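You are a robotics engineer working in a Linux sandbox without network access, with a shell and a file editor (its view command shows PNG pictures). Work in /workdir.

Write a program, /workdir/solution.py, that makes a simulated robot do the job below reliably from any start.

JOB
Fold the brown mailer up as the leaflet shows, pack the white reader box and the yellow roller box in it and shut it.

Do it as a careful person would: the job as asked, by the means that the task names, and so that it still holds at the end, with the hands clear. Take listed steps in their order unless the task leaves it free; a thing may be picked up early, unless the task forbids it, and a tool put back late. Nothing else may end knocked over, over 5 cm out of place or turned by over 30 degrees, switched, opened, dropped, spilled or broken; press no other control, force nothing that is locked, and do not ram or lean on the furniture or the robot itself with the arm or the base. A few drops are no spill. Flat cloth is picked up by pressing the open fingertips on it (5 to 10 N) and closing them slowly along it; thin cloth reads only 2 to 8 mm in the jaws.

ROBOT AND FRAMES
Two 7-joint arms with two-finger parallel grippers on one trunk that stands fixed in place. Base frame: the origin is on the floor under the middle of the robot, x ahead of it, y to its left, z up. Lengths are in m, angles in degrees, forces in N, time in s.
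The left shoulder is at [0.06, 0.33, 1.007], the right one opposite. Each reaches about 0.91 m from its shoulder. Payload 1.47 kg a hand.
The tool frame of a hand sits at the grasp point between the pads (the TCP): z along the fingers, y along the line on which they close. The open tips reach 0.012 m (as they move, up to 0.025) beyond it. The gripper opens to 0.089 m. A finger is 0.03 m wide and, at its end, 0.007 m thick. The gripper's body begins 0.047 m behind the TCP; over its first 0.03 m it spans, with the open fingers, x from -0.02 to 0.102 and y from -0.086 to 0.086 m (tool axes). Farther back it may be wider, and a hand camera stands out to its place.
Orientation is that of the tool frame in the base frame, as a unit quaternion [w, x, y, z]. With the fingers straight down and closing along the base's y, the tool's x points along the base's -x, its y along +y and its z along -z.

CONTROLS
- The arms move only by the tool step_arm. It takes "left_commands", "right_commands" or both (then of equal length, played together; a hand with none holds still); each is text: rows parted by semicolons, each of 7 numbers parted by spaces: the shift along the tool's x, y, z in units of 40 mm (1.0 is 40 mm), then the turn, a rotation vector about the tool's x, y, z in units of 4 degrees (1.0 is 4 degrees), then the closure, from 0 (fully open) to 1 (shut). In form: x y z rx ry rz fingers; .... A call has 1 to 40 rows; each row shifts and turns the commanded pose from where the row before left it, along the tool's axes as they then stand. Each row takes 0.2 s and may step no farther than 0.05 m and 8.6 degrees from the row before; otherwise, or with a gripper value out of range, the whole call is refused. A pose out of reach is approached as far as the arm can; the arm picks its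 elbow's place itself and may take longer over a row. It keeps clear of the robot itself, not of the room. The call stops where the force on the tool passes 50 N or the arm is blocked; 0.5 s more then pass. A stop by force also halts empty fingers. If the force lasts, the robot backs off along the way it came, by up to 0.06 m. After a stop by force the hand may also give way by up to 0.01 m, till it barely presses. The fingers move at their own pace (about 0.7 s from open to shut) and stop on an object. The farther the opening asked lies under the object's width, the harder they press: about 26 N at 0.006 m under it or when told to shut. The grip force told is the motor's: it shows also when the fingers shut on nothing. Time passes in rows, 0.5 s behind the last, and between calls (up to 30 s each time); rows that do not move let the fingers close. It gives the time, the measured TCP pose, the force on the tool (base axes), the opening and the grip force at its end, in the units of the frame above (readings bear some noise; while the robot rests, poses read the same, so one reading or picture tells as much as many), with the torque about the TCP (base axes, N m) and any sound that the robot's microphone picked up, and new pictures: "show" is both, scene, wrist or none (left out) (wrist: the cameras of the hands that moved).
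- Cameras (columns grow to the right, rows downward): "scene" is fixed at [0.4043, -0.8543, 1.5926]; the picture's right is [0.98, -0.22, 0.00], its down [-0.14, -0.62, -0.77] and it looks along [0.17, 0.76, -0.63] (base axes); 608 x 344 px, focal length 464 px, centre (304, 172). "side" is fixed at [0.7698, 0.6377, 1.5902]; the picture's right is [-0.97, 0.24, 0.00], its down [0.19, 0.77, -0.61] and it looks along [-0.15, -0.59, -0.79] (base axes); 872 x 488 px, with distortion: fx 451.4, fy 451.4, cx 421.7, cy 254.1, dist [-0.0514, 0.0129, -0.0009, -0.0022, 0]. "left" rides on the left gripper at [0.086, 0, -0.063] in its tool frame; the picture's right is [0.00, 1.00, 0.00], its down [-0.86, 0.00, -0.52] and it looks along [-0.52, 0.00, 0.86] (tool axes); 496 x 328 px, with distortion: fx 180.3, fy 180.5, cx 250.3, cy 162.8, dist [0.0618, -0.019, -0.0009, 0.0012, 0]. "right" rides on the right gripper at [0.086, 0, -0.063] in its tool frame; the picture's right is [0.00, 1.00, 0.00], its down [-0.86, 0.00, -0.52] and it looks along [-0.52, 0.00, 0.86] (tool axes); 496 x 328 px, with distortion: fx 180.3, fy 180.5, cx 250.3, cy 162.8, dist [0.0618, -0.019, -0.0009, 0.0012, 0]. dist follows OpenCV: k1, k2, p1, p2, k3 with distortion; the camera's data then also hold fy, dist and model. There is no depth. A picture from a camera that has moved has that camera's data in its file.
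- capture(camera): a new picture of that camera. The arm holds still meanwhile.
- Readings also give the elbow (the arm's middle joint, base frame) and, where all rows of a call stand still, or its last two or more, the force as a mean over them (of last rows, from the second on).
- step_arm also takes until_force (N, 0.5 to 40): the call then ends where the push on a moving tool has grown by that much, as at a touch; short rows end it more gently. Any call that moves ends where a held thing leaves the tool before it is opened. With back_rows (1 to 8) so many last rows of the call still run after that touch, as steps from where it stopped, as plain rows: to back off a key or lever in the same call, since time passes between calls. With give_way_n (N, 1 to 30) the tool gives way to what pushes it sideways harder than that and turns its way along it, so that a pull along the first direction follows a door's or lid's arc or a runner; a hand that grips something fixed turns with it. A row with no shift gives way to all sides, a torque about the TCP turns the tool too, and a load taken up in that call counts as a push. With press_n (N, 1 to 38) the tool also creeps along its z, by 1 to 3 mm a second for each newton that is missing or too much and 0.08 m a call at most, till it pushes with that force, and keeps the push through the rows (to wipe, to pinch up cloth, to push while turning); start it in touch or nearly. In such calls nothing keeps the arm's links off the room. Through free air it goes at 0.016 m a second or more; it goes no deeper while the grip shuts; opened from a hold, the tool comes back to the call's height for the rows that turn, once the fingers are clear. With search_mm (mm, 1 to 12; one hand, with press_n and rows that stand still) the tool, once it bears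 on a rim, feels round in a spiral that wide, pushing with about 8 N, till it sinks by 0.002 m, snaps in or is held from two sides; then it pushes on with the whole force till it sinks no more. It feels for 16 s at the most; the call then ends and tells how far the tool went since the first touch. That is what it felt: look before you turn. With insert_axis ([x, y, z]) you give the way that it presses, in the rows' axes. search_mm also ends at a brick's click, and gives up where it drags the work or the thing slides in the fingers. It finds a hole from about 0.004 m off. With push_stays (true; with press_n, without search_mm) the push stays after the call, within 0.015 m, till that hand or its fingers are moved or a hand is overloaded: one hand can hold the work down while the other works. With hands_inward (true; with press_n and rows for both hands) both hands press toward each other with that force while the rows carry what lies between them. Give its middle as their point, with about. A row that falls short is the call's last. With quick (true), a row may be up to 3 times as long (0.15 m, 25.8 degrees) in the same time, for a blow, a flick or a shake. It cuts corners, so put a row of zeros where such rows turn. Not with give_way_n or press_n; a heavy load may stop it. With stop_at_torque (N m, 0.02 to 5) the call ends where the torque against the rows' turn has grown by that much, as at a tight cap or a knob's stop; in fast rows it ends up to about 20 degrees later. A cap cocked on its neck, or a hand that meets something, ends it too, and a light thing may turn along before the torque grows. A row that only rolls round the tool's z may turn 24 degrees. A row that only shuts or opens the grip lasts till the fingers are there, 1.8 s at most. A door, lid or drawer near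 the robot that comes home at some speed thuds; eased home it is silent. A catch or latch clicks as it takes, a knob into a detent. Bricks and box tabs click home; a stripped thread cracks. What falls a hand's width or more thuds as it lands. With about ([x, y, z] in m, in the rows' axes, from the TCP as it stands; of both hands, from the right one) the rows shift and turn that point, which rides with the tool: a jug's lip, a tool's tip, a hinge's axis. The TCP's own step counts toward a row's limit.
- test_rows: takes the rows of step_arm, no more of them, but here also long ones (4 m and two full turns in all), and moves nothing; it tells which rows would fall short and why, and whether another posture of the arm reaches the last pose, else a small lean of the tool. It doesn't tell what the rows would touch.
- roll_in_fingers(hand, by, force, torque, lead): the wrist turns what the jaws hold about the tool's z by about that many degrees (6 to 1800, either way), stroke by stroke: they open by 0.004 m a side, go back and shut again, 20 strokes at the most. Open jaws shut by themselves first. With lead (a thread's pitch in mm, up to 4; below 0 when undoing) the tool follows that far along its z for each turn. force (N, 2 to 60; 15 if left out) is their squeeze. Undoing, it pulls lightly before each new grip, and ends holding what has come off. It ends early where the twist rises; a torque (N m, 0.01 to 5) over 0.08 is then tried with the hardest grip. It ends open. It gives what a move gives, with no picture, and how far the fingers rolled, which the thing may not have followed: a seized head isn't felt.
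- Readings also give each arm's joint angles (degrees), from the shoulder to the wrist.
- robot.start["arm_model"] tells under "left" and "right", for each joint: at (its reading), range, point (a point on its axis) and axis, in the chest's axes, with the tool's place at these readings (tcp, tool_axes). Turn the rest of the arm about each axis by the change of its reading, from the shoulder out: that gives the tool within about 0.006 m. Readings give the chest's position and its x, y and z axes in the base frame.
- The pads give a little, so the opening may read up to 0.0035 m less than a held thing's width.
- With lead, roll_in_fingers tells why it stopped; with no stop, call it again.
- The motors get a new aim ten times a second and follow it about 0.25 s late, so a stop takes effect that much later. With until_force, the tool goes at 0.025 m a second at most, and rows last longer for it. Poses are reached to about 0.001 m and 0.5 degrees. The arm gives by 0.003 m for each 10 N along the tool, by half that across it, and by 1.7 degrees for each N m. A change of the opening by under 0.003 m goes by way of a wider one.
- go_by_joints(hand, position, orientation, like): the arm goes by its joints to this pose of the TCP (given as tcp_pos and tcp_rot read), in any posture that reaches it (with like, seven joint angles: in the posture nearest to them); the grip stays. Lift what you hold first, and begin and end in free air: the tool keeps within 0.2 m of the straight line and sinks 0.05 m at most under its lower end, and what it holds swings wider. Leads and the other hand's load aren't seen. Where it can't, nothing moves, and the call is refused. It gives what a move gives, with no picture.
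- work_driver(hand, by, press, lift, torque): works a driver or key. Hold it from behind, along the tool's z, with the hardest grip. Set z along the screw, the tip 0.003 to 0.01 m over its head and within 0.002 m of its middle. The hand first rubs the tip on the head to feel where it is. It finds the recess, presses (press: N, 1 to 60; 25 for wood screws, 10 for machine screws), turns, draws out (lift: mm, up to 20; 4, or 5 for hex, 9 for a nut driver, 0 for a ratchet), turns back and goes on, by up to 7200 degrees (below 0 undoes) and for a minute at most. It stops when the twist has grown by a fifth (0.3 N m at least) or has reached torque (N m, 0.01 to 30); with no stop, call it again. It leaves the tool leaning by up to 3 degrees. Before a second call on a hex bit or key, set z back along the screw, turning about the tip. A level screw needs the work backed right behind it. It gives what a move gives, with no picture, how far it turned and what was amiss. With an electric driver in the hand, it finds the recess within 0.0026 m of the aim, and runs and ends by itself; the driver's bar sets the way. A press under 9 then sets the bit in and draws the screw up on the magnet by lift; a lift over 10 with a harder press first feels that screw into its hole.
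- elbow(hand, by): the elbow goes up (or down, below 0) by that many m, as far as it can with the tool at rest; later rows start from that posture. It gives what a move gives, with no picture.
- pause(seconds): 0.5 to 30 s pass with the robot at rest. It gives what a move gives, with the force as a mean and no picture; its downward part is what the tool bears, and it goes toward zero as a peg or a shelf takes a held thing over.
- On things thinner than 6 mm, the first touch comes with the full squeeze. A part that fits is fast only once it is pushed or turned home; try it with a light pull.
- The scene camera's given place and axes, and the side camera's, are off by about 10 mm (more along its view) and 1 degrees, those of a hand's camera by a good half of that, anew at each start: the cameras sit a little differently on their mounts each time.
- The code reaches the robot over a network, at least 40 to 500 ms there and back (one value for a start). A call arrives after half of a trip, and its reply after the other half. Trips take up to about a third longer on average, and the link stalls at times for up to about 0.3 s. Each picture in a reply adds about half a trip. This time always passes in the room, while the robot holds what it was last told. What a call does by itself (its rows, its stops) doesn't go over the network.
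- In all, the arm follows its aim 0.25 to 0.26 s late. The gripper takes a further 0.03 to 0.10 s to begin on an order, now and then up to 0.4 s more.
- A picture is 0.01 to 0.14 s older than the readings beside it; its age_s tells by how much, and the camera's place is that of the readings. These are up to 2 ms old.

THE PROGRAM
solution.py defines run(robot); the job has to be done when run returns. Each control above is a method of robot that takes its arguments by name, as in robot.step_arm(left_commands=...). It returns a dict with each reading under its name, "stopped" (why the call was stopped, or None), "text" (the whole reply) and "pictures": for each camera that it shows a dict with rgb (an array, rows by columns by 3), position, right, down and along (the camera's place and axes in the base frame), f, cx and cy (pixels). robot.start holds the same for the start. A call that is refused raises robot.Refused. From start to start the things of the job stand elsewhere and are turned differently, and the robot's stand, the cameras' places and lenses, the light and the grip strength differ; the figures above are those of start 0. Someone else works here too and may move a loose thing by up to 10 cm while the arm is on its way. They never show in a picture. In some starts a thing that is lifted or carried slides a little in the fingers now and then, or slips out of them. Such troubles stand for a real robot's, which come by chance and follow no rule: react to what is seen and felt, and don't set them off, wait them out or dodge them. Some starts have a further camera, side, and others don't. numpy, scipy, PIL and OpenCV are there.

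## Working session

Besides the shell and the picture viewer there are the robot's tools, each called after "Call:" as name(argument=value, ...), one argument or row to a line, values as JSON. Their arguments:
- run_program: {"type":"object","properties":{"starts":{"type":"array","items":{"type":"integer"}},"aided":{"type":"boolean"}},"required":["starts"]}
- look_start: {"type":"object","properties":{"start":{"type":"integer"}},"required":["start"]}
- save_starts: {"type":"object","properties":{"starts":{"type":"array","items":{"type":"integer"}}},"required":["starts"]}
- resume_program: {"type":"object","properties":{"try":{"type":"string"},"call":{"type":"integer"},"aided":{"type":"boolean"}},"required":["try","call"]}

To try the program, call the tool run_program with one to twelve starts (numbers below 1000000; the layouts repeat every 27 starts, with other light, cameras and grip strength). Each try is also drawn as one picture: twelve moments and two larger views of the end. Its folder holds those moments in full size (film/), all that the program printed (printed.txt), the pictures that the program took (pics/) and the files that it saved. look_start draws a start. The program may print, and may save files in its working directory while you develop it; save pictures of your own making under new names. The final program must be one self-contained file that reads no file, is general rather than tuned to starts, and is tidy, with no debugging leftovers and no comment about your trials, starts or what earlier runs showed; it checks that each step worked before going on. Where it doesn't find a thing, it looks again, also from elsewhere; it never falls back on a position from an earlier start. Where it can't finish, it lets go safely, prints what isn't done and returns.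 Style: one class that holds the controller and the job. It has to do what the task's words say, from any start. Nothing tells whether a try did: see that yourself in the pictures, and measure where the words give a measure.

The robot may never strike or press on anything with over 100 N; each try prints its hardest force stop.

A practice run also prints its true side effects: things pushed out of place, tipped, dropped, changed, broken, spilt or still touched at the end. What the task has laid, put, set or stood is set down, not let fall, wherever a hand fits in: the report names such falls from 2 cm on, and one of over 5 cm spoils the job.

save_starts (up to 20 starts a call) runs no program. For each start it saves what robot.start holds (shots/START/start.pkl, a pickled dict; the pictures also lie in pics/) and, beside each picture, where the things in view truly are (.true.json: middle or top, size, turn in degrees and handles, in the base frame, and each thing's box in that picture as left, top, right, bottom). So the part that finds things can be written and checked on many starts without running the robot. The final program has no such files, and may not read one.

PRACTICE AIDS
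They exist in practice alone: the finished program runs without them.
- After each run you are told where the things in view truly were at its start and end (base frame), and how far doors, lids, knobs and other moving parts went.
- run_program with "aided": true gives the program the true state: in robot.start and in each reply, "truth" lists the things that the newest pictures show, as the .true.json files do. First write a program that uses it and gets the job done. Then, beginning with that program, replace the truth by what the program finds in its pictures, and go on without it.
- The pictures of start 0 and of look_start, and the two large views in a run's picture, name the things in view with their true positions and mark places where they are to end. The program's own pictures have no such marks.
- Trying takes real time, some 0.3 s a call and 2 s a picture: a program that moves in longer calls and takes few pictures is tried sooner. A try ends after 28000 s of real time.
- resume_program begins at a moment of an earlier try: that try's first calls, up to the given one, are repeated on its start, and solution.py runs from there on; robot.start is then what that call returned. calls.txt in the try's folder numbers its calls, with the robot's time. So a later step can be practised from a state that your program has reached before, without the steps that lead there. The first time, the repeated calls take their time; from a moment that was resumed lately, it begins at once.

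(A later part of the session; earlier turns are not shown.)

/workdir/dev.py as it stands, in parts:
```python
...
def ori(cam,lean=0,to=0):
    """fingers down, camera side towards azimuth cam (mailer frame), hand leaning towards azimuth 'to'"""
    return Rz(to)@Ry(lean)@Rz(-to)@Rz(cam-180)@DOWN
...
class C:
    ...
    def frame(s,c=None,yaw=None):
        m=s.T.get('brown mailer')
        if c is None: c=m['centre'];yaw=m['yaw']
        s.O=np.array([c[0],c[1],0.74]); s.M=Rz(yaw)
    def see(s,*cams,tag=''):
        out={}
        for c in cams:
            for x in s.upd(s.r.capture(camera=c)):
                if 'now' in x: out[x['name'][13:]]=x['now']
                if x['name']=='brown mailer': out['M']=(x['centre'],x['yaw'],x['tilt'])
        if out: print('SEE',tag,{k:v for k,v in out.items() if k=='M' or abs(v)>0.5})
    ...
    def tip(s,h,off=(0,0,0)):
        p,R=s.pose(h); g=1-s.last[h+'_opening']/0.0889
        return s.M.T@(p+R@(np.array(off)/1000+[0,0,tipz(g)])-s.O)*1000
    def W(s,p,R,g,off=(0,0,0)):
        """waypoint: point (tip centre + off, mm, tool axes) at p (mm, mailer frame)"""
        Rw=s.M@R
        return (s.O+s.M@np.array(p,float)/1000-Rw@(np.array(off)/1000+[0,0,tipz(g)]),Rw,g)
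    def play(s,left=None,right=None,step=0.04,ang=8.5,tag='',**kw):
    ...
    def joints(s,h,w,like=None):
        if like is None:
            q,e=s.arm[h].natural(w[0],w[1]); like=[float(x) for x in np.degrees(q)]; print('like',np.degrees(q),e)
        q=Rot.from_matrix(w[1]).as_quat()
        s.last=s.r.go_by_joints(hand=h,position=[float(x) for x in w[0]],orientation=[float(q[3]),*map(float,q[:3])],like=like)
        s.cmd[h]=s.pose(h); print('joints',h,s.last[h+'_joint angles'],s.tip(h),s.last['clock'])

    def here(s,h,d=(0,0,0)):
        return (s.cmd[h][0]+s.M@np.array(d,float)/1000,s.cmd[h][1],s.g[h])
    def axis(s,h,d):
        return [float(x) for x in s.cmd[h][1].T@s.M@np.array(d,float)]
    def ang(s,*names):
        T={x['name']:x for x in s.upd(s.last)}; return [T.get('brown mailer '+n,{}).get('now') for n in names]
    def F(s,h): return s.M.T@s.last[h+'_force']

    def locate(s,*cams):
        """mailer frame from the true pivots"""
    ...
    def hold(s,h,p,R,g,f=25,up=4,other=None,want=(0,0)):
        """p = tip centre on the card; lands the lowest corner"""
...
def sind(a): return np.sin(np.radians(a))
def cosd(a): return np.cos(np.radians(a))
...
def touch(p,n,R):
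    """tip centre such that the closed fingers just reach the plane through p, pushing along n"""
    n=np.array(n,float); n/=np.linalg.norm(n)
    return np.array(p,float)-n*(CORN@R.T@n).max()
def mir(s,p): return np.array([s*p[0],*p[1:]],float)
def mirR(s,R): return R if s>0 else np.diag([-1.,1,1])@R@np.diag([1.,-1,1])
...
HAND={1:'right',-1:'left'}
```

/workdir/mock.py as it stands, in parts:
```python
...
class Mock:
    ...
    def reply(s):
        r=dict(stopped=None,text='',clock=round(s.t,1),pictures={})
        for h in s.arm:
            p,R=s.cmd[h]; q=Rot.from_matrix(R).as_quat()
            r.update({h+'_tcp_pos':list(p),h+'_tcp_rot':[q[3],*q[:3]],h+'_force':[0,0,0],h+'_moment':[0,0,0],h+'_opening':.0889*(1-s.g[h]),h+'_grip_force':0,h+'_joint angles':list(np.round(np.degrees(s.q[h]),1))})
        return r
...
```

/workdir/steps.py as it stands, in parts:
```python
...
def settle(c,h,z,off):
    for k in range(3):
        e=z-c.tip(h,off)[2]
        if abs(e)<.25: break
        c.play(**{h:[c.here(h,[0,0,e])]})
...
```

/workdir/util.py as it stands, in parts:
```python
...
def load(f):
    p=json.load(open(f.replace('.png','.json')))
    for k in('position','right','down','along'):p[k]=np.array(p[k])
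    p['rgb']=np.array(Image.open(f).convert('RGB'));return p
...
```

View /workdir/v/a.png

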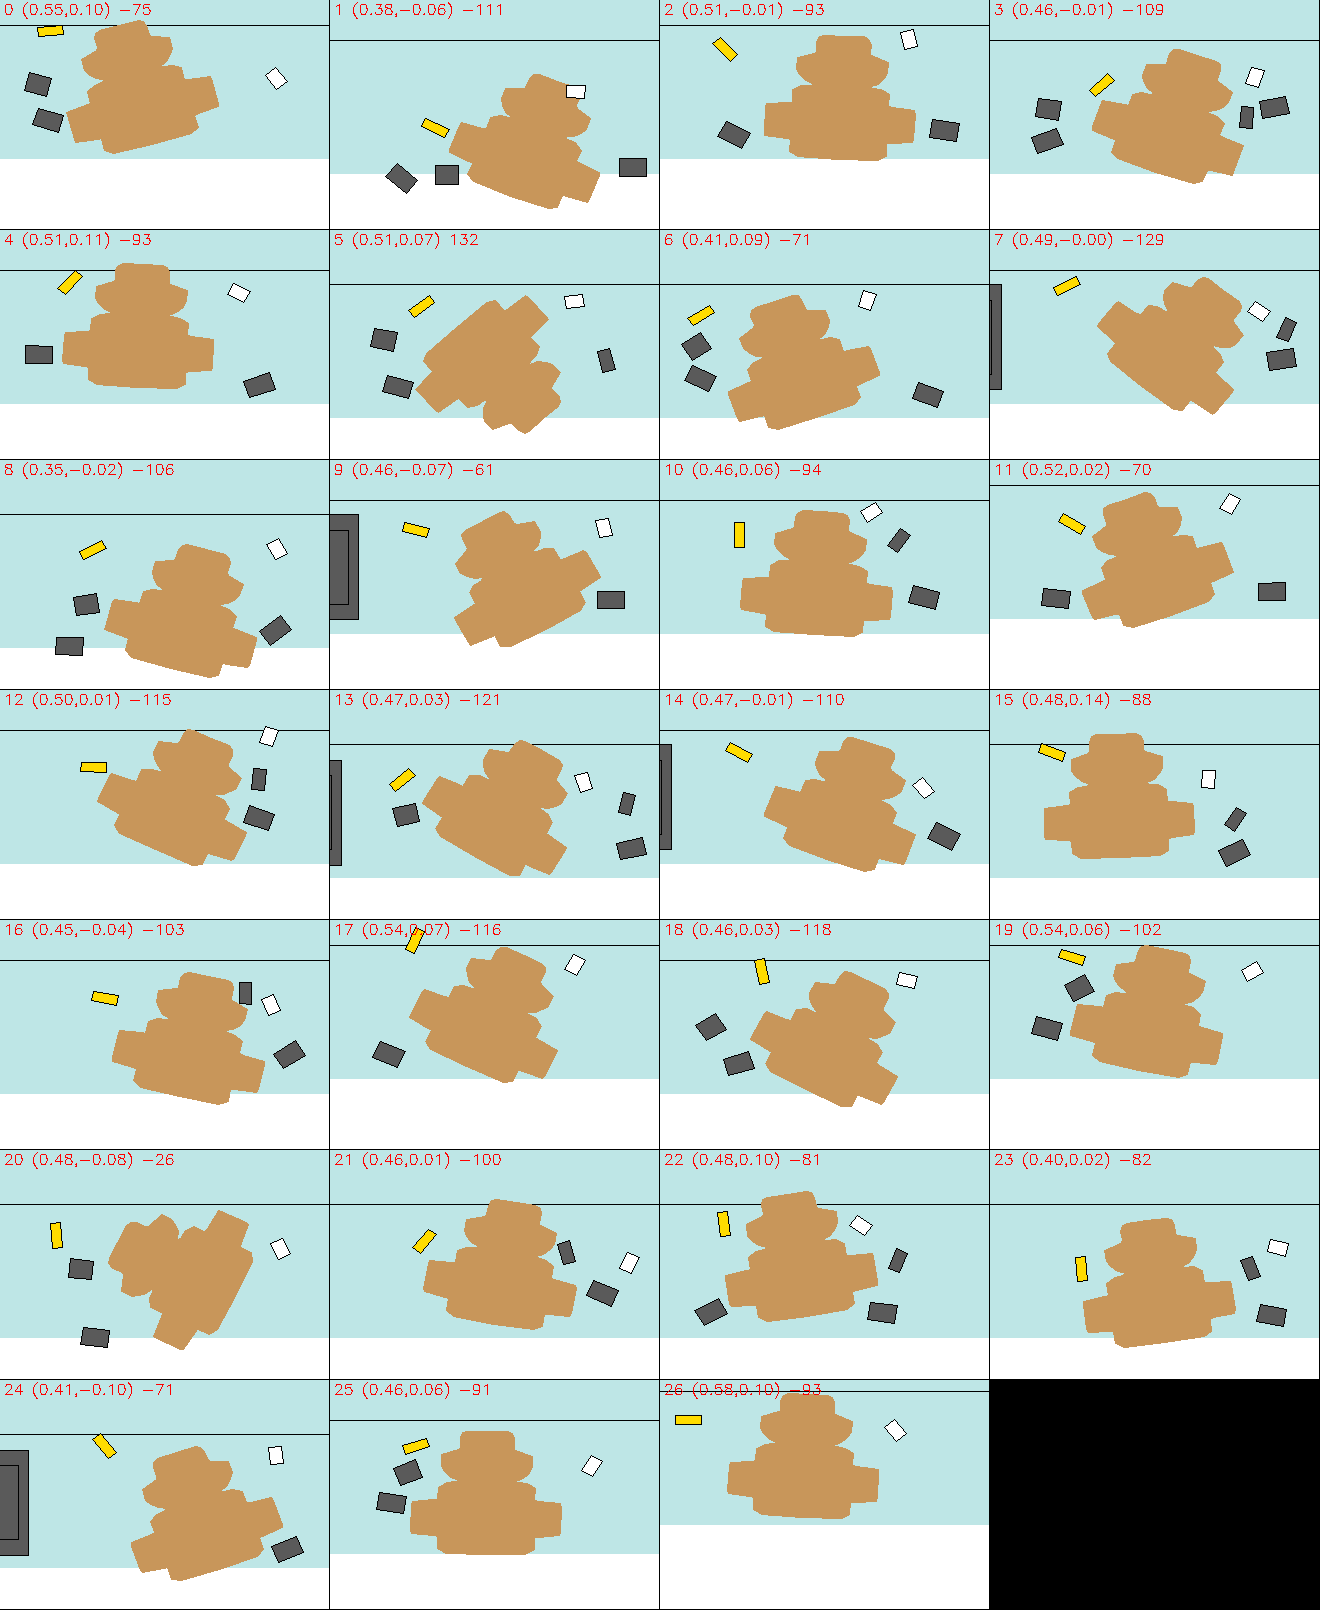

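```bash
cd /workdir && cat >> steps.py <<'EOF'
def backstop(c,s,other=None):
    """hand of side s on the base, behind the front wall"""
    h=HAND[s]; R=mirR(s,ori(0,10,0))
    c.play(**{h:[c.here(h,[0,0,30]),c.W(mir(s,[150,-20,95]),R,1),c.W(mir(s,[50,-30,85]),R,1),c.W(mir(s,[50,-36,30]),R,1)]},**(other or {}))
    c.hold(h,(s*50,-41),R,1,f=20)
def ear(c,s,k,E=152):
    """s side, k=+1 back, -1 front"""
    h=HAND[s]; W=lambda p,R:c.W(mir(s,p),mirR(s,R),1); names=[h+(' back' if k>0 else ' front')+' ear','back wall' if k>0 else 'front wall']
    z=24 if k>0 else 16
    def P(e,r,R,lean):
        n=np.array([-sind(e),-k*cosd(e),0]); p=np.array([95+r*cosd(e),k*(56.5+z*np.tan(np.radians(lean))-r*sind(e)),z])
        return touch(p-1.3*n,n,R)
    if k>0: RR=lambda e:ori(np.interp(e,[0,120],[0,-25]),np.interp(e,[0,45,135],[30,30,15]),np.interp(e,[0,60,150],[0,0,-70])); r=lambda e:np.interp(e,[0,60,100],[52,45,38])
    else: RR=lambda e:ori(0,12,0); r=lambda e:np.interp(e,[0,60,100],[46,40,36])
    ln=(lambda e:np.interp(e,[0,90,150],[0,8,20])) if k>0 else (lambda e:15)
    p0=P(0,r(0),RR(0),15)+[0,k*(12 if k>0 else 22),0]
    c.play(**{h:[W(p0+[60,0,90],RR(0)),W(p0+[25,0,45],RR(0)),W(p0,RR(0))]+[W(P(e,r(e),RR(e),ln(e)),RR(e)) for e in range(0,91,15)]})
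    print('ear90',c.F(h),c.ang(*names,h+' lid wing','lid'))
    c.play(**{h:[W(P(e,r(e),RR(e),ln(e)),RR(e)) for e in (105,120,135,E)]})
    print('earover',c.F(h),c.ang(*names,h+' lid wing','lid')); c.see('side','scene')
    back=[P(e,r(e),RR(e),ln(e)) for e in (130,110,90,70)]
    c.play(**{h:[W(p,RR(e)) for p,e in zip(back,(130,110,90,70))]+[W(back[-1]+[45,-k*5,70],RR(70))]})
    print('earfree',c.ang(*names))
EOF
cat > solution.py <<'EOF'
import sys; sys.path.insert(0,'/workdir')
from steps import *
def run(robot):
    c=C(robot); c.verbose=False; c.frame([.461,.056],-90.0); c.g['left']=0.2
    c.joints("right",c.W([220,-100,130],ori(0,12,0),1)); backstop(c,-1); c.locate('side','scene')
    ear(c,1,-1); ear(c,1,1); c.locate('side','scene')
    c.play(left=[c.here('left',[0,0,30]),c.W([-50,-20,100],ori(180,10,180),1),c.W([-220,-100,130],ori(180,12,180),1)])
    backstop(c,1); ear(c,-1,-1); ear(c,-1,1);  c.locate('side','scene','left')
EOF
cat > m2.py <<'EOF'
import sys; sys.path.insert(0,'/workdir')
from mock import Mock
import numpy as np, dev, steps, solution
from dev import *
r=Mock()
steps.print=dev.print=lambda *a,**k:None
c=C(r); c.verbose=False; c.frame([.46,.057],-90); r.verbose=False
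for f in sys.argv[1:]: eval(f)
r.verbose=True; r.start={**r.start,**r.reply()}
solution.run(r)
EOF
python3 m2.py "c.joints('left',c.W([-205,0,3],ori(180,5,180),.2))" "c.joints('right',c.W([190,130,170],ori(0,30,0),1))"
```

```text
  3                  t   12 hands  99 arms  370 bodyz   63  190 minx  330  238  [ 23 -23   0 154  16  45 102]
  4 backstop:75      t   15 hands  99 arms  232 bodyz   93  190 minx  306  238  [ 29   8   0 142  20  27 102]
  5 backstop:76      t   16 hands  99 arms  235 bodyz   72  190 minx  304  238  [ 30  11   0 143  22  23 100]
  6 backstop:76      t   18 hands  99 arms  235 bodyz   72  190 minx  300  238  [ 30  10   0 144  23  23  99]
  7 ear:88           t   22 hands  89 arms  131 bodyz   72   76 minx  300  250  [ 34  15   0 135  24  25 102]
  8 ear:90           t   23 hands  50 arms   92 bodyz   72   76 minx  300  319  [ 38  18   0 131  23  25 108]
  9 ear:93           t   26 hands  77 arms  119 bodyz   72   76 minx  300  315  [ 26   0   0 139  18  36 101]
 10 ear:88           t   29 hands  99 arms  150 bodyz   72   43 minx  300  299  [ 33  17   0 135  52  16  93]
 11 ear:90           t   31 hands  38 arms   76 bodyz   72   73 minx  300  313  [ 41  21  -5 128 -10  17 161]
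 12 ear:93           t   33 hands  85 arms  125 bodyz   72   52 minx  300  311  [ 19   4   1 136  42  35  90]
 13                  t   36 hands  99 arms  210 bodyz  133  122 minx  208  313  [  3 -28  -1 156  15  52  83]
 14 backstop:75      t   39 hands  99 arms  232 bodyz  190   93 minx  208  316  [ 40  17   0 129  16  28 117]
 15 backstop:76      t   40 hands  99 arms  235 bodyz  190   72 minx  208  311  [ 41  19   0 130  18  25 116]
 16 backstop:76      t   42 hands  99 arms  235 bodyz  190   72 minx  208  307  [ 41  19   0 131  18  25 115]
 17 ear:88           t   46 hands  90 arms  131 bodyz   76   72 minx  223  307  [ 20   8   0 144  27  26  86]
 18 ear:90           t   47 hands  50 arms   93 bodyz   76   72 minx  308  307  [ 26  10   0 142  26  25  92]
 19 ear:93           t   50 hands  78 arms  120 bodyz   76   72 minx  293  307  [ 10  -5   0 145  19  40  86]
 20 ear:88           t   53 hands  99 arms  150 bodyz   43   72 minx  286  307  [ 19  10   0 142  54  20  77]
 21 ear:90           t   55 hands  38 arms   77 bodyz   73   72 minx  294  307  [ 28  13  -2 141  -5  11 145]
 22 ear:93           t   57 hands  85 arms  126 bodyz   52   72 minx  283  307  [  3   1   0 139  39  42  78]
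```

```bash
cd /workdir && sed -i 's/c.W(\[220,-100,130\],ori(0,12,0),1)); backstop/c.W([230,40,130],ori(0,12,0),1)); backstop/; s/\[-220,-100,130\]/[-220,-60,130]/' solution.py
```

```text
(no output)
```

Call:
resume_program(
  try="021_start25",
  call=35,
  aided=true,
)

```text
start 25: the program ran to its end; ended at 135 s after 36 calls; force stops 0; side effects: spares is still touched; picture: runs/022_start25/film.png
truly, at the start (base frame, m): brown mailer middle [0.459, 0.057, 0.741], turned -91.0 degrees; white reader box middle [0.629, -0.264, 0.749], turned 149.0 degrees; brown mailer inside top [0.463, 0.057, 0.743], turned -91.0 degrees; yellow roller box middle [0.692, 0.27, 0.749], turned 108.0 degrees; brown mailer left inner wall middle [0.461, 0.253, 0.741], turned to 0.0 degrees (shut 90.0, open 0.0); brown mailer left wall top middle [0.461, 0.22, 0.741], turned to 0.0 degrees (shut 90.0, open 0.0); brown mailer left outer wall middle [0.461, 0.186, 0.741], turned to -0.0 degrees (shut 90.0, open 0.0); brown mailer left front ear middle [0.375, 0.178, 0.741], turned to -0.0 degrees (shut 90.0, open 0.0); red keypad box middle [0.508, 0.344, 0.749], turned -99.0 degrees; brown mailer left back ear middle [0.546, 0.176, 0.741], turned to 0.0 degrees (shut 90.0, open 0.0); spare printer module middle [0.607, 0.294, 0.756], turned -68.0 degrees; brown mailer front wall middle [0.373, 0.058, 0.741], turned to 0.0 degrees (shut 90.0, open 0.0); brown mailer right inner wall middle [0.458, -0.139, 0.741], turned to 0.0 degrees (shut 90.0, open 0.0); brown mailer right wall top middle [0.458, -0.106, 0.741], turned to 0.0 degrees (shut 90.0, open 0.0); brown mailer left lid wing middle [0.633, 0.165, 0.741], turned to 0.0 degrees (shut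 90.0, open 0.0); brown mailer back wall middle [0.547, 0.056, 0.741], turned to -0.0 degrees (shut 90.0, open 0.0)
truly, at the end (base frame, m): brown mailer middle [0.462, 0.056, 0.741], turned -90.0 degrees; white reader box middle [0.629, -0.264, 0.749], turned 149.0 degrees; brown mailer inside top [0.466, 0.056, 0.743], turned -90.0 degrees; yellow roller box middle [0.692, 0.27, 0.749], turned 108.0 degrees; brown mailer right front ear middle [0.418, -0.043, 0.778], turned to 80.3 degrees (shut 90.0, open 0.0); brown mailer front wall middle [0.394, 0.056, 0.77], turned to 68.9 degrees (shut 90.0, open 0.0); brown mailer right outer wall middle [0.462, -0.073, 0.742], turned to 0.0 degrees (shut 90.0, open 0.0); brown mailer right back ear middle [0.507, -0.043, 0.778], turned to 81.2 degrees (shut 90.0, open 0.0); brown mailer left lid wing middle [0.559, 0.165, 0.851], turned to 0.5 degrees (shut 90.0, open 0.0); brown mailer left back ear middle [0.507, 0.155, 0.778], turned to 79.4 degrees (shut 90.0, open 0.0); brown mailer left inner wall middle [0.461, 0.252, 0.742], turned to 0.1 degrees (shut 90.0, open 0.0); brown mailer left wall top middle [0.461, 0.219, 0.742], turned to -0.1 degrees (shut 90.0, open 0.0); brown mailer right wall top middle [0.462, -0.107, 0.742], turned to -0.0 degrees (shut 90.0, open 0.0); brown mailer back wall middle [0.53, 0.056, 0.77], turned to 66.2 degrees (shut 90.0, open 0.0); brown mailer left outer wall middle [0.461, 0.185, 0.742], turned to 0.0 degrees (shut 90.0, open 0.0); brown mailer left front ear middle [0.417, 0.156, 0.777], turned to 77.9 degrees (shut 90.0, open 0.0)
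truly, parts that move: brown mailer left inner wall turns from 90 (shut) to 0 (open) degrees: 0 at the start, -0.4 to 0.3 on the way, 0.1 at the end; brown mailer left wall top turns from 90 (shut) to 0 (open) degrees: 0 at the start, -0.3 to 0.6 on the way, -0.1 at the end; brown mailer left outer wall turns from 90 (shut) to 0 (open) degrees: -0 at the start, -0.1 to 2.3 on the way, 0 at the end; brown mailer left front ear turns from 90 (shut) to 0 (open) degrees: -0 at the start, -18.8 to 146 on the way, 77.9 at the end; brown mailer left back ear turns from 90 (shut) to 0 (open) degrees: 0 at the start, -6.2 to 148.2 on the way, 79.4 at the end; brown mailer front wall turns from 90 (shut) to 0 (open) degrees: 0 at the start, 0 to 144.2 on the way, 68.9 at the end; brown mailer right inner wall turns from 90 (shut) to 0 (open) degrees: 0 at the start, 0 to 0 on the way, -0 at the end; brown mailer right wall top turns from 90 (shut) to 0 (open) degrees: 0 at the start, 0 to 0 on the way, -0 at the end
like [ 14.5   2.8   0.  127.6  15.8  47.6  94. ] 2.804916424152e-08
joints right [24.2, 2.9, -9.8, 127.6, 16.8, 47.8, 93.4] [229.4  40.  129.8] 75.5
   (left the tool: again)
hold left [-49.9 -41.3   5. ] [ 1.1 -0.9 17.7]
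LOC [0.461, 0.056, 0.741] -90.0 0 {'front wall': 70.1, 'left front ear': -7.2, 'back wall': 71.4, 'left back ear': -0.6, 'lid': 6.9, 'right back ear': -0.6} t 82.9
ear90 [ 1.5  0.3 -0.9] [91.1, 70.6, 0.2, None]
earover [0.4 0.4 0.1] [146.6, 69.0, 0.2, None]
SEE  {'M': ([0.461, 0.056, 0.741], -90.0, 0), 'right front ear': 146.6, 'front wall': 68.9, 'left front ear': -7.2, 'right back ear': -0.6, 'back wall': 71.4, 'left back ear': -0.6}
earfree [80.3, 68.9]
ear90 [ 0.6  0.5 -0.3] [87.6, 82.1, 0.2, None]
earover [-0.4  0.   0.2] [147.6, 65.9, 0.2, 6.7]
SEE  {'M': ([0.461, 0.056, 0.741], -90.0, 0), 'right back ear': 147.5, 'front wall': 68.9, 'left front ear': -7.2, 'right front ear': 80.3, 'back wall': 65.5, 'lid': 6.7, 'left back ear': -0.6}
earfree [81.2, 65.5]
LOC [0.461, 0.056, 0.741] -89.8 0 {'front wall': 68.9, 'left front ear': -7.2, 'right back ear': 81.2, 'back wall': 65.5, 'left back ear': -0.6, 'right front ear': 80.3} t 104.4
hold right [ 51.4 -39.6   5.4] [-0.1 -2.3 19.8]
ear90 [-0.4  0.7  0.3] [89.0, 70.5, 0.5, None]
earover [0.2 1.1 1.5] [145.9, 69.4, None, None]
SEE  {'M': ([0.461, 0.056, 0.741], -90.0, 0), 'left front ear': 146.0, 'right front ear': 80.3, 'front wall': 69.0, 'right back ear': 81.2, 'left back ear': -0.6, 'back wall': 65.5}
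earfree [77.9, 68.9]
ear90 [-1.1  1.6 -1.3] [88.5, 82.1, 0.5, None]
earover [-0.5 -0.8  0.6] [148.2, 66.7, 0.5, 6.6]
SEE  {'M': ([0.462, 0.056, 0.741], -90.0, 0), 'left back ear': 147.9, 'right front ear': 80.3, 'front wall': 68.9, 'left front ear': 77.9, 'back wall': 66.4, 'right back ear': 81.2, 'lid': 6.6}
earfree [79.4, 66.2]
LOC [0.462, 0.056, 0.741] -89.8 0 {'right front ear': 80.3, 'front wall': 68.9, 'right back ear': 81.2, 'left back ear': 79.4, 'back wall': 66.2, 'left front ear': 77.9} t 133.6
```

```bash
cd /workdir
cat >> steps.py <<'EOF'
def d2(a): return np.array([cosd(a),sind(a)])
def chain(t1,t23,r):
    f=t1+t23
    return np.array([98.3,1.2])+61*d2(t1)+6.9*d2(t1+t23/2)+r*d2(f)+1.25*d2(f-90)
def side(c,s,V=-8,N=10):
    h=HAND[s]; R=mirR(s,ori(-90,1,180)); nm=[h+x for x in(' outer wall',' wall top',' inner wall',' front ear',' back ear')]+['front wall','back wall']
    def A(q,w,R=R,d=4.6): return c.W(mir(s,[q[0],V,q[1]]),R,1-w/88.9,(0,s*(w/2+d),0))
    def log(t): print(t,'tip',c.tip(h),'op %.1f'%(c.last[h+'_opening']*1000),'F',c.F(h),c.ang(*nm))
    off=(0,s*4.6,0)
    c.joints(h,A((232,110),0)); c.see(h,'side')
    c.play(**{h:[A((230,30),0),A((230,1.2),0)]}); settle(c,h,.4,off)
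    c.play(**{h:[c.here(h)]*7},press_n=N,insert_axis=c.axis(h,[-s,0,0])); log('edge')
    pre=lambda a:np.interp(a,[0,10,35,60,90],[1,2,2.5,3,7.5])
    c.play(**{h:[A(chain(0,a,58.3-pre(a))+[0,.4],0) for a in range(3,61,3)]}); log('60')
    c.play(**{h:[A(chain(0,60+2*i,58.3-pre(60+2*i)),88.9*i/15) for i in range(1,16)]}); log('90'); c.see(h,'side')
    for rng in((6,46),(48,89)):
        c.play(**{h:[A(chain(t,90+t/9,50),88.9) for t in range(*rng,5)]}); log('up'); c.see(h,'side')
    def P3(t23,r,b):
        q=chain(90,t23,r); return A(q,b-q[0],d=0)
    c.play(**{h:[A(chain(90,100,47),w,d=0) for w in(80,72,64,58)]}); log('B')
    c.play(**{h:[P3(t,r,100) for t,r in((110,44),(120,42),(130,39),(140,36))]}); log('140'); c.see(h,'side')
    c.play(**{h:[P3(t,r,100) for t,r in((150,33),(160,31),(170,29),(180,28))]}); log('180'); c.see(h,'side')
    c.play(**{h:[c.W(mir(s,[95,V,34]),R,1)]*3}); log('pinch'); c.see(h,'side','scene')
    c.play(**{h:[c.W(mir(s,[95,V,34]),R,.6)]*3+[c.W(mir(s,[95,V,110]),R,.6)]}); log('free'); c.see(h,'side','scene')
EOF
cat > solution.py <<'EOF'
import sys; sys.path.insert(0,'/workdir')
from steps import *
def run(robot):
    c=C(robot); c.verbose=False; c.frame([.462,.056],-89.9)
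    c.play(right=[c.here('right',[0,0,8])]); c.hold('right',(50,-20),ori(0,10,0),1,f=25)
    side(c,-1)
EOF
python3 m2.py "c.joints('right',c.W([50,-41,5],ori(0,10,0),1))" "c.joints('left',c.W([-170,10,95],ori(180,25,180),1))"
```

```text
  3                  t    9 hands  99 arms  206 bodyz  126   76 minx  308  310  [ 41  19   0 130  18  26 116]
  4                  t   10 hands  99 arms  205 bodyz  126   72 minx  308  332  [ 40  22   0 126  17  27 114]
  5                  t   13 hands  99 arms  205 bodyz  126   72 minx  308  327  [ 39  21   0 127  18  26 114]
  6 side:104         t   17 hands  99 arms  195 bodyz  178   72 minx  322  327  [   6   -6    0  140   -1   46 -173]
  7 side:105         t   18 hands  99 arms  215 bodyz   70   72 minx  329  327  [   6   10    0  145   -2   26 -172]
  8 settle:6         t   20 hands  99 arms  215 bodyz   69   72 minx  337  327  [   6   10    0  145   -2   26 -172]
  9 side:106         t   22 hands  99 arms  215 bodyz   69   72 minx  337  327  [   6   10    0  145   -2   26 -172]
 10 side:108         t   27 hands  99 arms  193 bodyz   75   72 minx  336  327  [  11    2    0  142   -2   36 -167]
 11 side:109         t   31 hands  99 arms  181 bodyz  114   72 minx  335  327  [   9    3    0  143   -2   34 -169]
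 12 side:111         t   33 hands  88 arms  121 bodyz  125   72 minx  337  327  [  17    1    0  139   -1   40 -162]
 13 side:111         t   36 hands  21 arms   69 bodyz  118   72 minx  341  327  [  25    8    0  136   -2   37 -154]
 14 side:114         t   38 hands  14 arms   65 bodyz  122   72 minx  345  327  [  27    8    0  133   -1   39 -152]
 15 side:115         t   39 hands  21 arms   72 bodyz  107   72 minx  345  327  [  26   10    0  135   -2   35 -153]
 16 side:116         t   41 hands  46 arms   84 bodyz  103   72 minx  345  327  [  25   10    0  136   -2   35 -154]
 17 side:117         t   42 hands  56 arms   89 bodyz  102   72 minx  345  327  [  25   10    0  136   -2   34 -154]
 18 side:118         t   44 hands  43 arms   75 bodyz  102   72 minx  344  327  [  25    1    0  133   -1   47 -154]
```

```bash
cd /workdir && python3 -c "
import pickle; st=pickle.load(open('shots/25/start.pkl','rb'))
for h in st['arm_model']: print(h, st['arm_model'][h]['range'])"
sed -i 's/88.9\*i\/15) for i/69*i\/15) for i/; s/,50),88.9) for t/,50),69) for t/; s/for w in(80,72,64,58)/for w in(69,64,58,58)/' steps.py && sed -i "s/(50,-20),ori(0,10,0)/(55,-20),ori(0,12,0)/" solution.py && python3 m2.py "c.joints('right',c.W([50,-41,5],ori(0,10,0),1))" "c.joints('left',c.W([-170,10,95],ori(180,25,180),1))" | tail -8
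```

```text
left [[-175.0, 175.0], [-116.0, 118.0], [-175.0, 175.0], [-3.0, 181.0], [-175.0, 175.0], [-95.0, 178.0], [-175.0, 175.0]]
right [[-175.0, 175.0], [-116.0, 118.0], [-175.0, 175.0], [-3.0, 181.0], [-175.0, 175.0], [-95.0, 178.0], [-175.0, 175.0]]
 11 side:109         t   31 hands  99 arms  190 bodyz  120   70 minx  336  325  [  10    2    0  143   -2   36 -168]
 12 side:111         t   33 hands  94 arms  130 bodyz  131   70 minx  338  325  [  18    1    0  139   -1   41 -161]
 13 side:111         t   36 hands  28 arms   77 bodyz  125   70 minx  342  325  [  26    8    0  134   -1   38 -153]
 14 side:114         t   38 hands  23 arms   74 bodyz  124   70 minx  346  325  [  27    8    0  133   -1   39 -152]
 15 side:115         t   39 hands  30 arms   83 bodyz  107   70 minx  345  325  [  26   10    0  135   -2   35 -153]
 16 side:116         t   41 hands  55 arms   95 bodyz  103   70 minx  345  325  [  25   10    0  136   -2   35 -154]
 17 side:117         t   42 hands  65 arms   99 bodyz  102   70 minx  345  325  [  25   10    0  136   -2   34 -154]
 18 side:118         t   44 hands  51 arms   86 bodyz  102   70 minx  344  325  [  25    1    0  133   -1   47 -154]
```

Call:
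resume_program(
  try="022_start25",
  call=71,
  aided=true,
)

```text
start 25: the program ran to its end; ended at 184 s after 35 calls; force stops 0; side effects: spares is still touched; picture: runs/023_start25/film.png
truly, at the start (base frame, m): brown mailer middle [0.459, 0.057, 0.741], turned -91.0 degrees; white reader box middle [0.629, -0.264, 0.749], turned 149.0 degrees; brown mailer inside top [0.463, 0.057, 0.743], turned -91.0 degrees; yellow roller box middle [0.692, 0.27, 0.749], turned 108.0 degrees; brown mailer left inner wall middle [0.461, 0.253, 0.741], turned to 0.0 degrees (shut 90.0, open 0.0); brown mailer left wall top middle [0.461, 0.22, 0.741], turned to 0.0 degrees (shut 90.0, open 0.0); brown mailer left outer wall middle [0.461, 0.186, 0.741], turned to -0.0 degrees (shut 90.0, open 0.0); brown mailer left front ear middle [0.375, 0.178, 0.741], turned to -0.0 degrees (shut 90.0, open 0.0); red keypad box middle [0.508, 0.344, 0.749], turned -99.0 degrees; brown mailer left back ear middle [0.546, 0.176, 0.741], turned to 0.0 degrees (shut 90.0, open 0.0); spare printer module middle [0.607, 0.294, 0.756], turned -68.0 degrees; brown mailer front wall middle [0.373, 0.058, 0.741], turned to 0.0 degrees (shut 90.0, open 0.0); brown mailer right inner wall middle [0.458, -0.139, 0.741], turned to 0.0 degrees (shut 90.0, open 0.0); brown mailer right wall top middle [0.458, -0.106, 0.741], turned to 0.0 degrees (shut 90.0, open 0.0); brown mailer left lid wing middle [0.633, 0.165, 0.741], turned to 0.0 degrees (shut 90.0, open 0.0); brown mailer back wall middle [0.547, 0.056, 0.741], turned to -0.0 degrees (shut 90.0, open 0.0)
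truly, at the end (base frame, m): brown mailer middle [0.462, 0.055, 0.741], turned -90.0 degrees; white reader box middle [0.629, -0.264, 0.749], turned 149.0 degrees; brown mailer inside top [0.466, 0.055, 0.743], turned -90.0 degrees; yellow roller box middle [0.692, 0.27, 0.749], turned 108.0 degrees; brown mailer right front ear middle [0.418, -0.045, 0.778], turned to 78.1 degrees (shut 90.0, open 0.0); brown mailer front wall middle [0.394, 0.055, 0.769], turned to 67.5 degrees (shut 90.0, open 0.0); brown mailer right outer wall middle [0.463, -0.074, 0.742], turned to 0.1 degrees (shut 90.0, open 0.0); brown mailer right back ear middle [0.508, -0.043, 0.778], turned to 81.7 degrees (shut 90.0, open 0.0); brown mailer left front ear middle [0.415, 0.162, 0.777], turned to 61.4 degrees (shut 90.0, open 0.0); brown mailer left lid wing middle [0.559, 0.165, 0.851], turned to 0.5 degrees (shut 90.0, open 0.0); brown mailer right wall top middle [0.463, -0.108, 0.742], turned to -0.0 degrees (shut 90.0, open 0.0); brown mailer left back ear middle [0.508, 0.155, 0.778], turned to 78.7 degrees (shut 90.0, open 0.0); brown mailer back wall middle [0.531, 0.055, 0.77], turned to 66.4 degrees (shut 90.0, open 0.0); brown mailer left outer wall middle [0.462, 0.184, 0.742], turned to -0.0 degrees (shut 90.0, open 0.0); brown mailer right inner wall middle [0.463, -0.141, 0.742], turned to -0.0 degrees (shut 90.0, open 0.0); brown mailer lid middle [0.559, 0.055, 0.85], turned to 6.5 degrees (shut 90.0, open 0.0)
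truly, parts that move: brown mailer left inner wall turns from 90 (shut) to 0 (open) degrees: 0 at the start, 0 to 59.8 on the way, 26.9 at the end; brown mailer left wall top turns from 90 (shut) to 0 (open) degrees: 0 at the start, -0.1 to 5 on the way, -0 at the end; brown mailer left outer wall turns from 90 (shut) to 0 (open) degrees: -0 at the start, -0.1 to -0 on the way, -0 at the end; brown mailer left front ear turns from 90 (shut) to 0 (open) degrees: -0 at the start, -7.2 to 146.5 on the way, 61.4 at the end; brown mailer left back ear turns from 90 (shut) to 0 (open) degrees: 0 at the start, -0.6 to 147.1 on the way, 78.7 at the end; brown mailer front wall turns from 90 (shut) to 0 (open) degrees: 0 at the start, 0 to 71.4 on the way, 67.5 at the end; brown mailer right inner wall turns from 90 (shut) to 0 (open) degrees: 0 at the start, 0 to 0 on the way, -0 at the end; brown mailer right wall top turns from 90 (shut) to 0 (open) degrees: 0 at the start, 0 to 0 on the way, -0 at the end
ght front ear': 78.1, 'front wall': 69.1, 'right back ear': 81.7, 'back wall': 66.4, 'lid': 6.6}
edge tip [-233.1   -8.2    0.2] op 0.1 F [-10.7   0.2   1.1] [0.0, -0.1, 0.1, 78.3, None, 69.1, 66.4]
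60 tip [-196.5   -8.    56.3] op 0.1 F [-6.2 -3.   8.9] [-0.1, 5.0, 59.8, 78.3, 78.8, 69.1, 66.4]
90 tip [-199.1   -8.3   57.8] op 69.8 F [0.1 0.6 0.2] [0.0, -0.0, 26.9, 78.3, 78.7, 69.1, 66.4]
SEE  {'M': ([0.462, 0.055, 0.741], -90.0, 0), 'right front ear': 78.1, 'left inner wall': 26.9, 'front wall': 69.1, 'right back ear': 81.7, 'left front ear': 78.3, 'back wall': 66.4, 'left back ear': 78.7}
up tip [-148.7   -7.4   84.8] op 69.8 F [-0.5  0.  -0.3] [0.0, -0.0, 26.9, 78.3, 78.7, 69.1, 66.4]
SEE  {'M': ([0.462, 0.055, 0.741], -90.0, 0), 'right front ear': 78.1, 'front wall': 69.1, 'right back ear': 81.7, 'left front ear': 78.3, 'left back ear': 78.7, 'left inner wall': 26.9, 'back wall': 66.4}
up tip [-85.5  -7.4  62.6] op 69.8 F [-0.5 -0.2  0.8] [0.0, -0.0, 26.9, 78.3, 78.7, 69.1, 66.4]
SEE  {'M': ([0.462, 0.055, 0.741], -90.0, 0), 'right front ear': 78.1, 'left front ear': 78.3, 'left back ear': 78.7, 'front wall': 69.1, 'right back ear': 81.7, 'back wall': 66.4, 'left inner wall': 26.9}
B tip [-76.6  -7.7  60.9] op 57.7 F [0.2 0.4 0.2] [0.0, -0.0, None, 78.3, 78.7, 69.1, 66.4]
140 tip [-84.8  -7.8  38. ] op 32.4 F [-0.4 -0.4  0.6] [0.0, -0.0, 26.9, 70.4, 78.7, 67.5, 66.4]
SEE  {'M': ([0.462, 0.055, 0.741], -90.0, 0), 'right front ear': 78.1, 'left front ear': 70.4, 'left back ear': 78.7, 'front wall': 67.5, 'right back ear': 81.7, 'back wall': 66.4, 'left inner wall': 26.9}
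180 tip [-95.9  -7.8  34.9] op 10.0 F [-0.2 -0.5 -1.2] [0.0, -0.0, 26.9, 70.4, 78.7, 67.5, 66.4]
SEE  {'M': ([0.462, 0.055, 0.741], -90.0, 0), 'left front ear': 70.4, 'right front ear': 78.1, 'left back ear': 78.7, 'front wall': 67.5, 'right back ear': 81.7, 'left inner wall': 26.9, 'back wall': 66.4}
pinch tip [-95.5  -8.   34.8] op 0.0 F [ 0.4 -0.  -1. ] [0.0, -0.0, 26.9, 70.4, 78.7, 67.5, 66.4]
SEE  {'M': ([0.462, 0.055, 0.741], -90.0, 0), 'left front ear': 70.4, 'right front ear': 78.1, 'left back ear': 78.7, 'front wall': 67.5, 'right back ear': 81.7, 'left inner wall': 26.9, 'back wall': 66.4}
free tip [-94.8  -7.2 110.6] op 35.8 F [ 0.1 -0.6  0.6] [-0.0, None, None, 61.4, 78.7, 67.5, 66.4]
SEE  {'M': ([0.462, 0.055, 0.741], -90.0, 0), 'right front ear': 78.1, 'front wall': 67.5, 'right back ear': 81.7, 'left front ear': 61.4, 'left back ear': 78.7, 'back wall': 66.4, 'lid': 6.5}
```

```bash
cd /workdir && tail -36 runs/023_start25/calls.txt | head -20; cat > solution.py <<'EOF'
import sys; sys.path.insert(0,'/workdir')
from steps import *
def run(robot):
    c=C(robot); c.verbose=False; c.frame([.462,.0553],-90)
    s=-1;V=-8
    h=HAND[s]; R=mirR(s,ori(-90,0,180)); nm=[h+x for x in(' outer wall',' wall top',' inner wall',' front ear',' back ear')]+['front wall','back wall']
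    def A(q,w,R=R,d=4.6): return c.W(mir(s,[q[0],V,q[1]]),R,1-w/88.9,(0,s*(w/2+d),0))
    def log(t): print(t,'tip',c.tip(h),'op %.1f'%(c.last[h+'_opening']*1000),'F',c.F(h),c.ang(*nm))
    E=lambda a,r:np.array([166.2,1.2])+r*d2(a)+1.25*d2(a-90)
    c.play(left=[A((215,50),0),A((232,30),0),A((228,12),0),A((222,12),0,d=11.5)]); c.see('left'); log('low')
    for rng in((27,61),(65,91)):
        c.play(left=[A(E(a,57.5)-[0,13],0,d=11.5) for a in range(*rng,5)]); log(rng)
    for rng in((95,111),(115,131),(135,146),(150,161)):
        c.play(left=[c.W(touch(mir(s,[E(a,44)[0],V,E(a,44)[1]]),[-s*sind(a),0,cosd(a)],R),R,1) for a in range(*rng,5)]); log(rng)
    c.see('side','left')
    c.play(left=[c.W(touch(mir(s,[E(a,44)[0],V,E(a,44)[1]]),[-s*sind(a),0,cosd(a)],R),R,1) for a in range(150,50,-15)]+[A((220,100),0)]); log('free')
    c.see('side','left')
EOF
```

```text
71 133.8 s capture
72 135.1 s step_arm
73 136.1 s step_arm
74 138.5 s step_arm
75 140.0 s step_arm
76 145.9 s go_by_joints
77 146.2 s capture
78 146.7 s capture
79 148.6 s step_arm
80 149.6 s step_arm
81 151.8 s step_arm
82 156.7 s step_arm
83 161.7 s step_arm
84 162.0 s capture
85 162.5 s capture
86 165.1 s step_arm
87 165.4 s capture
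88 165.9 s capture
89 168.7 s step_arm
90 169.1 s capture
```

Call:
resume_program(
  try="023_start25",
  call=85,
  aided=true,
)

```text
start 25: the program ran to its end; ended at 182 s after 13 calls; force stops 0; side effects: spares is still touched; picture: runs/024_start25/film.png
truly, at the start (base frame, m): brown mailer middle [0.459, 0.057, 0.741], turned -91.0 degrees; white reader box middle [0.629, -0.264, 0.749], turned 149.0 degrees; brown mailer inside top [0.463, 0.057, 0.743], turned -91.0 degrees; yellow roller box middle [0.692, 0.27, 0.749], turned 108.0 degrees; brown mailer left inner wall middle [0.461, 0.253, 0.741], turned to 0.0 degrees (shut 90.0, open 0.0); brown mailer left wall top middle [0.461, 0.22, 0.741], turned to 0.0 degrees (shut 90.0, open 0.0); brown mailer left outer wall middle [0.461, 0.186, 0.741], turned to -0.0 degrees (shut 90.0, open 0.0); brown mailer left front ear middle [0.375, 0.178, 0.741], turned to -0.0 degrees (shut 90.0, open 0.0); red keypad box middle [0.508, 0.344, 0.749], turned -99.0 degrees; brown mailer left back ear middle [0.546, 0.176, 0.741], turned to 0.0 degrees (shut 90.0, open 0.0); spare printer module middle [0.607, 0.294, 0.756], turned -68.0 degrees; brown mailer front wall middle [0.373, 0.058, 0.741], turned to 0.0 degrees (shut 90.0, open 0.0); brown mailer right inner wall middle [0.458, -0.139, 0.741], turned to 0.0 degrees (shut 90.0, open 0.0); brown mailer right wall top middle [0.458, -0.106, 0.741], turned to 0.0 degrees (shut 90.0, open 0.0); brown mailer left lid wing middle [0.633, 0.165, 0.741], turned to 0.0 degrees (shut 90.0, open 0.0); brown mailer back wall middle [0.547, 0.056, 0.741], turned to -0.0 degrees (shut 90.0, open 0.0)
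truly, at the end (base frame, m): brown mailer middle [0.462, 0.055, 0.741], turned -90.0 degrees; white reader box middle [0.629, -0.264, 0.749], turned 149.0 degrees; brown mailer inside top [0.466, 0.055, 0.743], turned -90.0 degrees; yellow roller box middle [0.692, 0.27, 0.749], turned 108.0 degrees; brown mailer right front ear middle [0.419, -0.045, 0.777], turned to 78.1 degrees (shut 90.0, open 0.0); brown mailer front wall middle [0.395, 0.055, 0.77], turned to 69.1 degrees (shut 90.0, open 0.0); brown mailer right outer wall middle [0.463, -0.074, 0.742], turned to 0.1 degrees (shut 90.0, open 0.0); brown mailer right back ear middle [0.508, -0.043, 0.778], turned to 81.7 degrees (shut 90.0, open 0.0); brown mailer left inner wall middle [0.462, 0.223, 0.772], turned to 84.1 degrees (shut 90.0, open 0.0); brown mailer right wall top middle [0.463, -0.108, 0.742], turned to -0.0 degrees (shut 90.0, open 0.0); brown mailer back wall middle [0.531, 0.055, 0.77], turned to 66.4 degrees (shut 90.0, open 0.0); brown mailer right inner wall middle [0.463, -0.141, 0.742], turned to -0.0 degrees (shut 90.0, open 0.0); red keypad box middle [0.508, 0.344, 0.749], turned -99.0 degrees; brown mailer left lid wing middle [0.559, 0.165, 0.851], turned to 0.5 degrees (shut 90.0, open 0.0); brown mailer left outer wall middle [0.462, 0.184, 0.742], turned to -0.0 degrees (shut 90.0, open 0.0); brown mailer left front ear middle [0.418, 0.155, 0.777], turned to 78.2 degrees (shut 90.0, open 0.0)
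truly, parts that move: brown mailer left inner wall turns from 90 (shut) to 0 (open) degrees: 0 at the start, 0 to 153.1 on the way, 84.1 at the end; brown mailer left wall top turns from 90 (shut) to 0 (open) degrees: 0 at the start, -0.1 to 11.4 on the way, 1.4 at the end; brown mailer left outer wall turns from 90 (shut) to 0 (open) degrees: -0 at the start, -0.1 to 7.2 on the way, -0 at the end; brown mailer left front ear turns from 90 (shut) to 0 (open) degrees: -0 at the start, -0 to 78.3 on the way, 78.2 at the end; brown mailer left back ear turns from 90 (shut) to 0 (open) degrees: 0 at the start, 0 to 78.8 on the way, 78.7 at the end; brown mailer front wall turns from 90 (shut) to 0 (open) degrees: 0 at the start, 0 to 69.1 on the way, 69.1 at the end; brown mailer right inner wall turns from 90 (shut) to 0 (open) degrees: 0 at the start, 0 to 0 on the way, -0 at the end; brown mailer right wall top turns from 90 (shut) to 0 (open) degrees: 0 at the start, 0 to 0 on the way, -0 at the end
SEE  {'M': ([0.462, 0.055, 0.741], -90.0, 0), 'right front ear': 78.1, 'left inner wall': 26.9, 'front wall': 69.1, 'right back ear': 81.7, 'back wall': 66.4, 'left front ear': 78.3}
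low tip [-233.4   -7.7   11.1] op 0.2 F [ 0.1  0.2 -0.6] [0.0, -0.0, 26.9, 78.3, None, 69.1, 66.4]
(27, 61) tip [-210.4   -7.6   36.7] op 0.2 F [-1.2 -0.1  0.3] [0.3, 8.0, 50.7, 78.3, 78.7, 69.1, 66.4]
(65, 91) tip [-179.5   -7.8   46.1] op 0.2 F [-1.9  0.1  1.3] [3.8, 11.4, 75.1, 78.3, 78.7, 69.1, 66.4]
(95, 111) tip [-160.4   -8.    46.4] op 0.2 F [-1.4 -1.7 -0.1] [7.0, 11.2, 95.9, 78.3, 78.7, 69.1, 66.4]
(115, 131) tip [-142.7   -8.1   38.9] op 0.2 F [-1.4 -1.2 -0.1] [7.2, 10.2, 119.0, 78.3, 78.7, 69.1, 66.4]
(135, 146) tip [-132.9   -7.8   29.5] op 0.2 F [-1.2  0.4  0.2] [3.3, 9.4, 137.6, 78.3, 78.7, 69.1, 66.4]
(150, 161) tip [-125.4   -8.4   18.6] op 0.2 F [0.4 0.1 2.1] [-0.0, 8.7, 153.1, 78.3, 78.7, 69.1, 66.4]
SEE  {'M': ([0.462, 0.055, 0.741], -90.0, 0), 'left inner wall': 153.1, 'right front ear': 78.1, 'left front ear': 78.3, 'left wall top': 8.5, 'left back ear': 78.7, 'front wall': 69.1, 'right back ear': 81.7, 'back wall': 66.4}
free tip [-224.2   -7.5  100.7] op 0.2 F [ 1.1 -0.  -0.4] [-0.0, 1.4, 84.1, None, None, 69.1, 66.4]
SEE  {'M': ([0.462, 0.055, 0.741], -90.0, 0), 'right front ear': 78.1, 'front wall': 69.1, 'right back ear': 81.7, 'left inner wall': 84.1, 'back wall': 66.4, 'left wall top': 1.4, 'left front ear': 78.2}
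```

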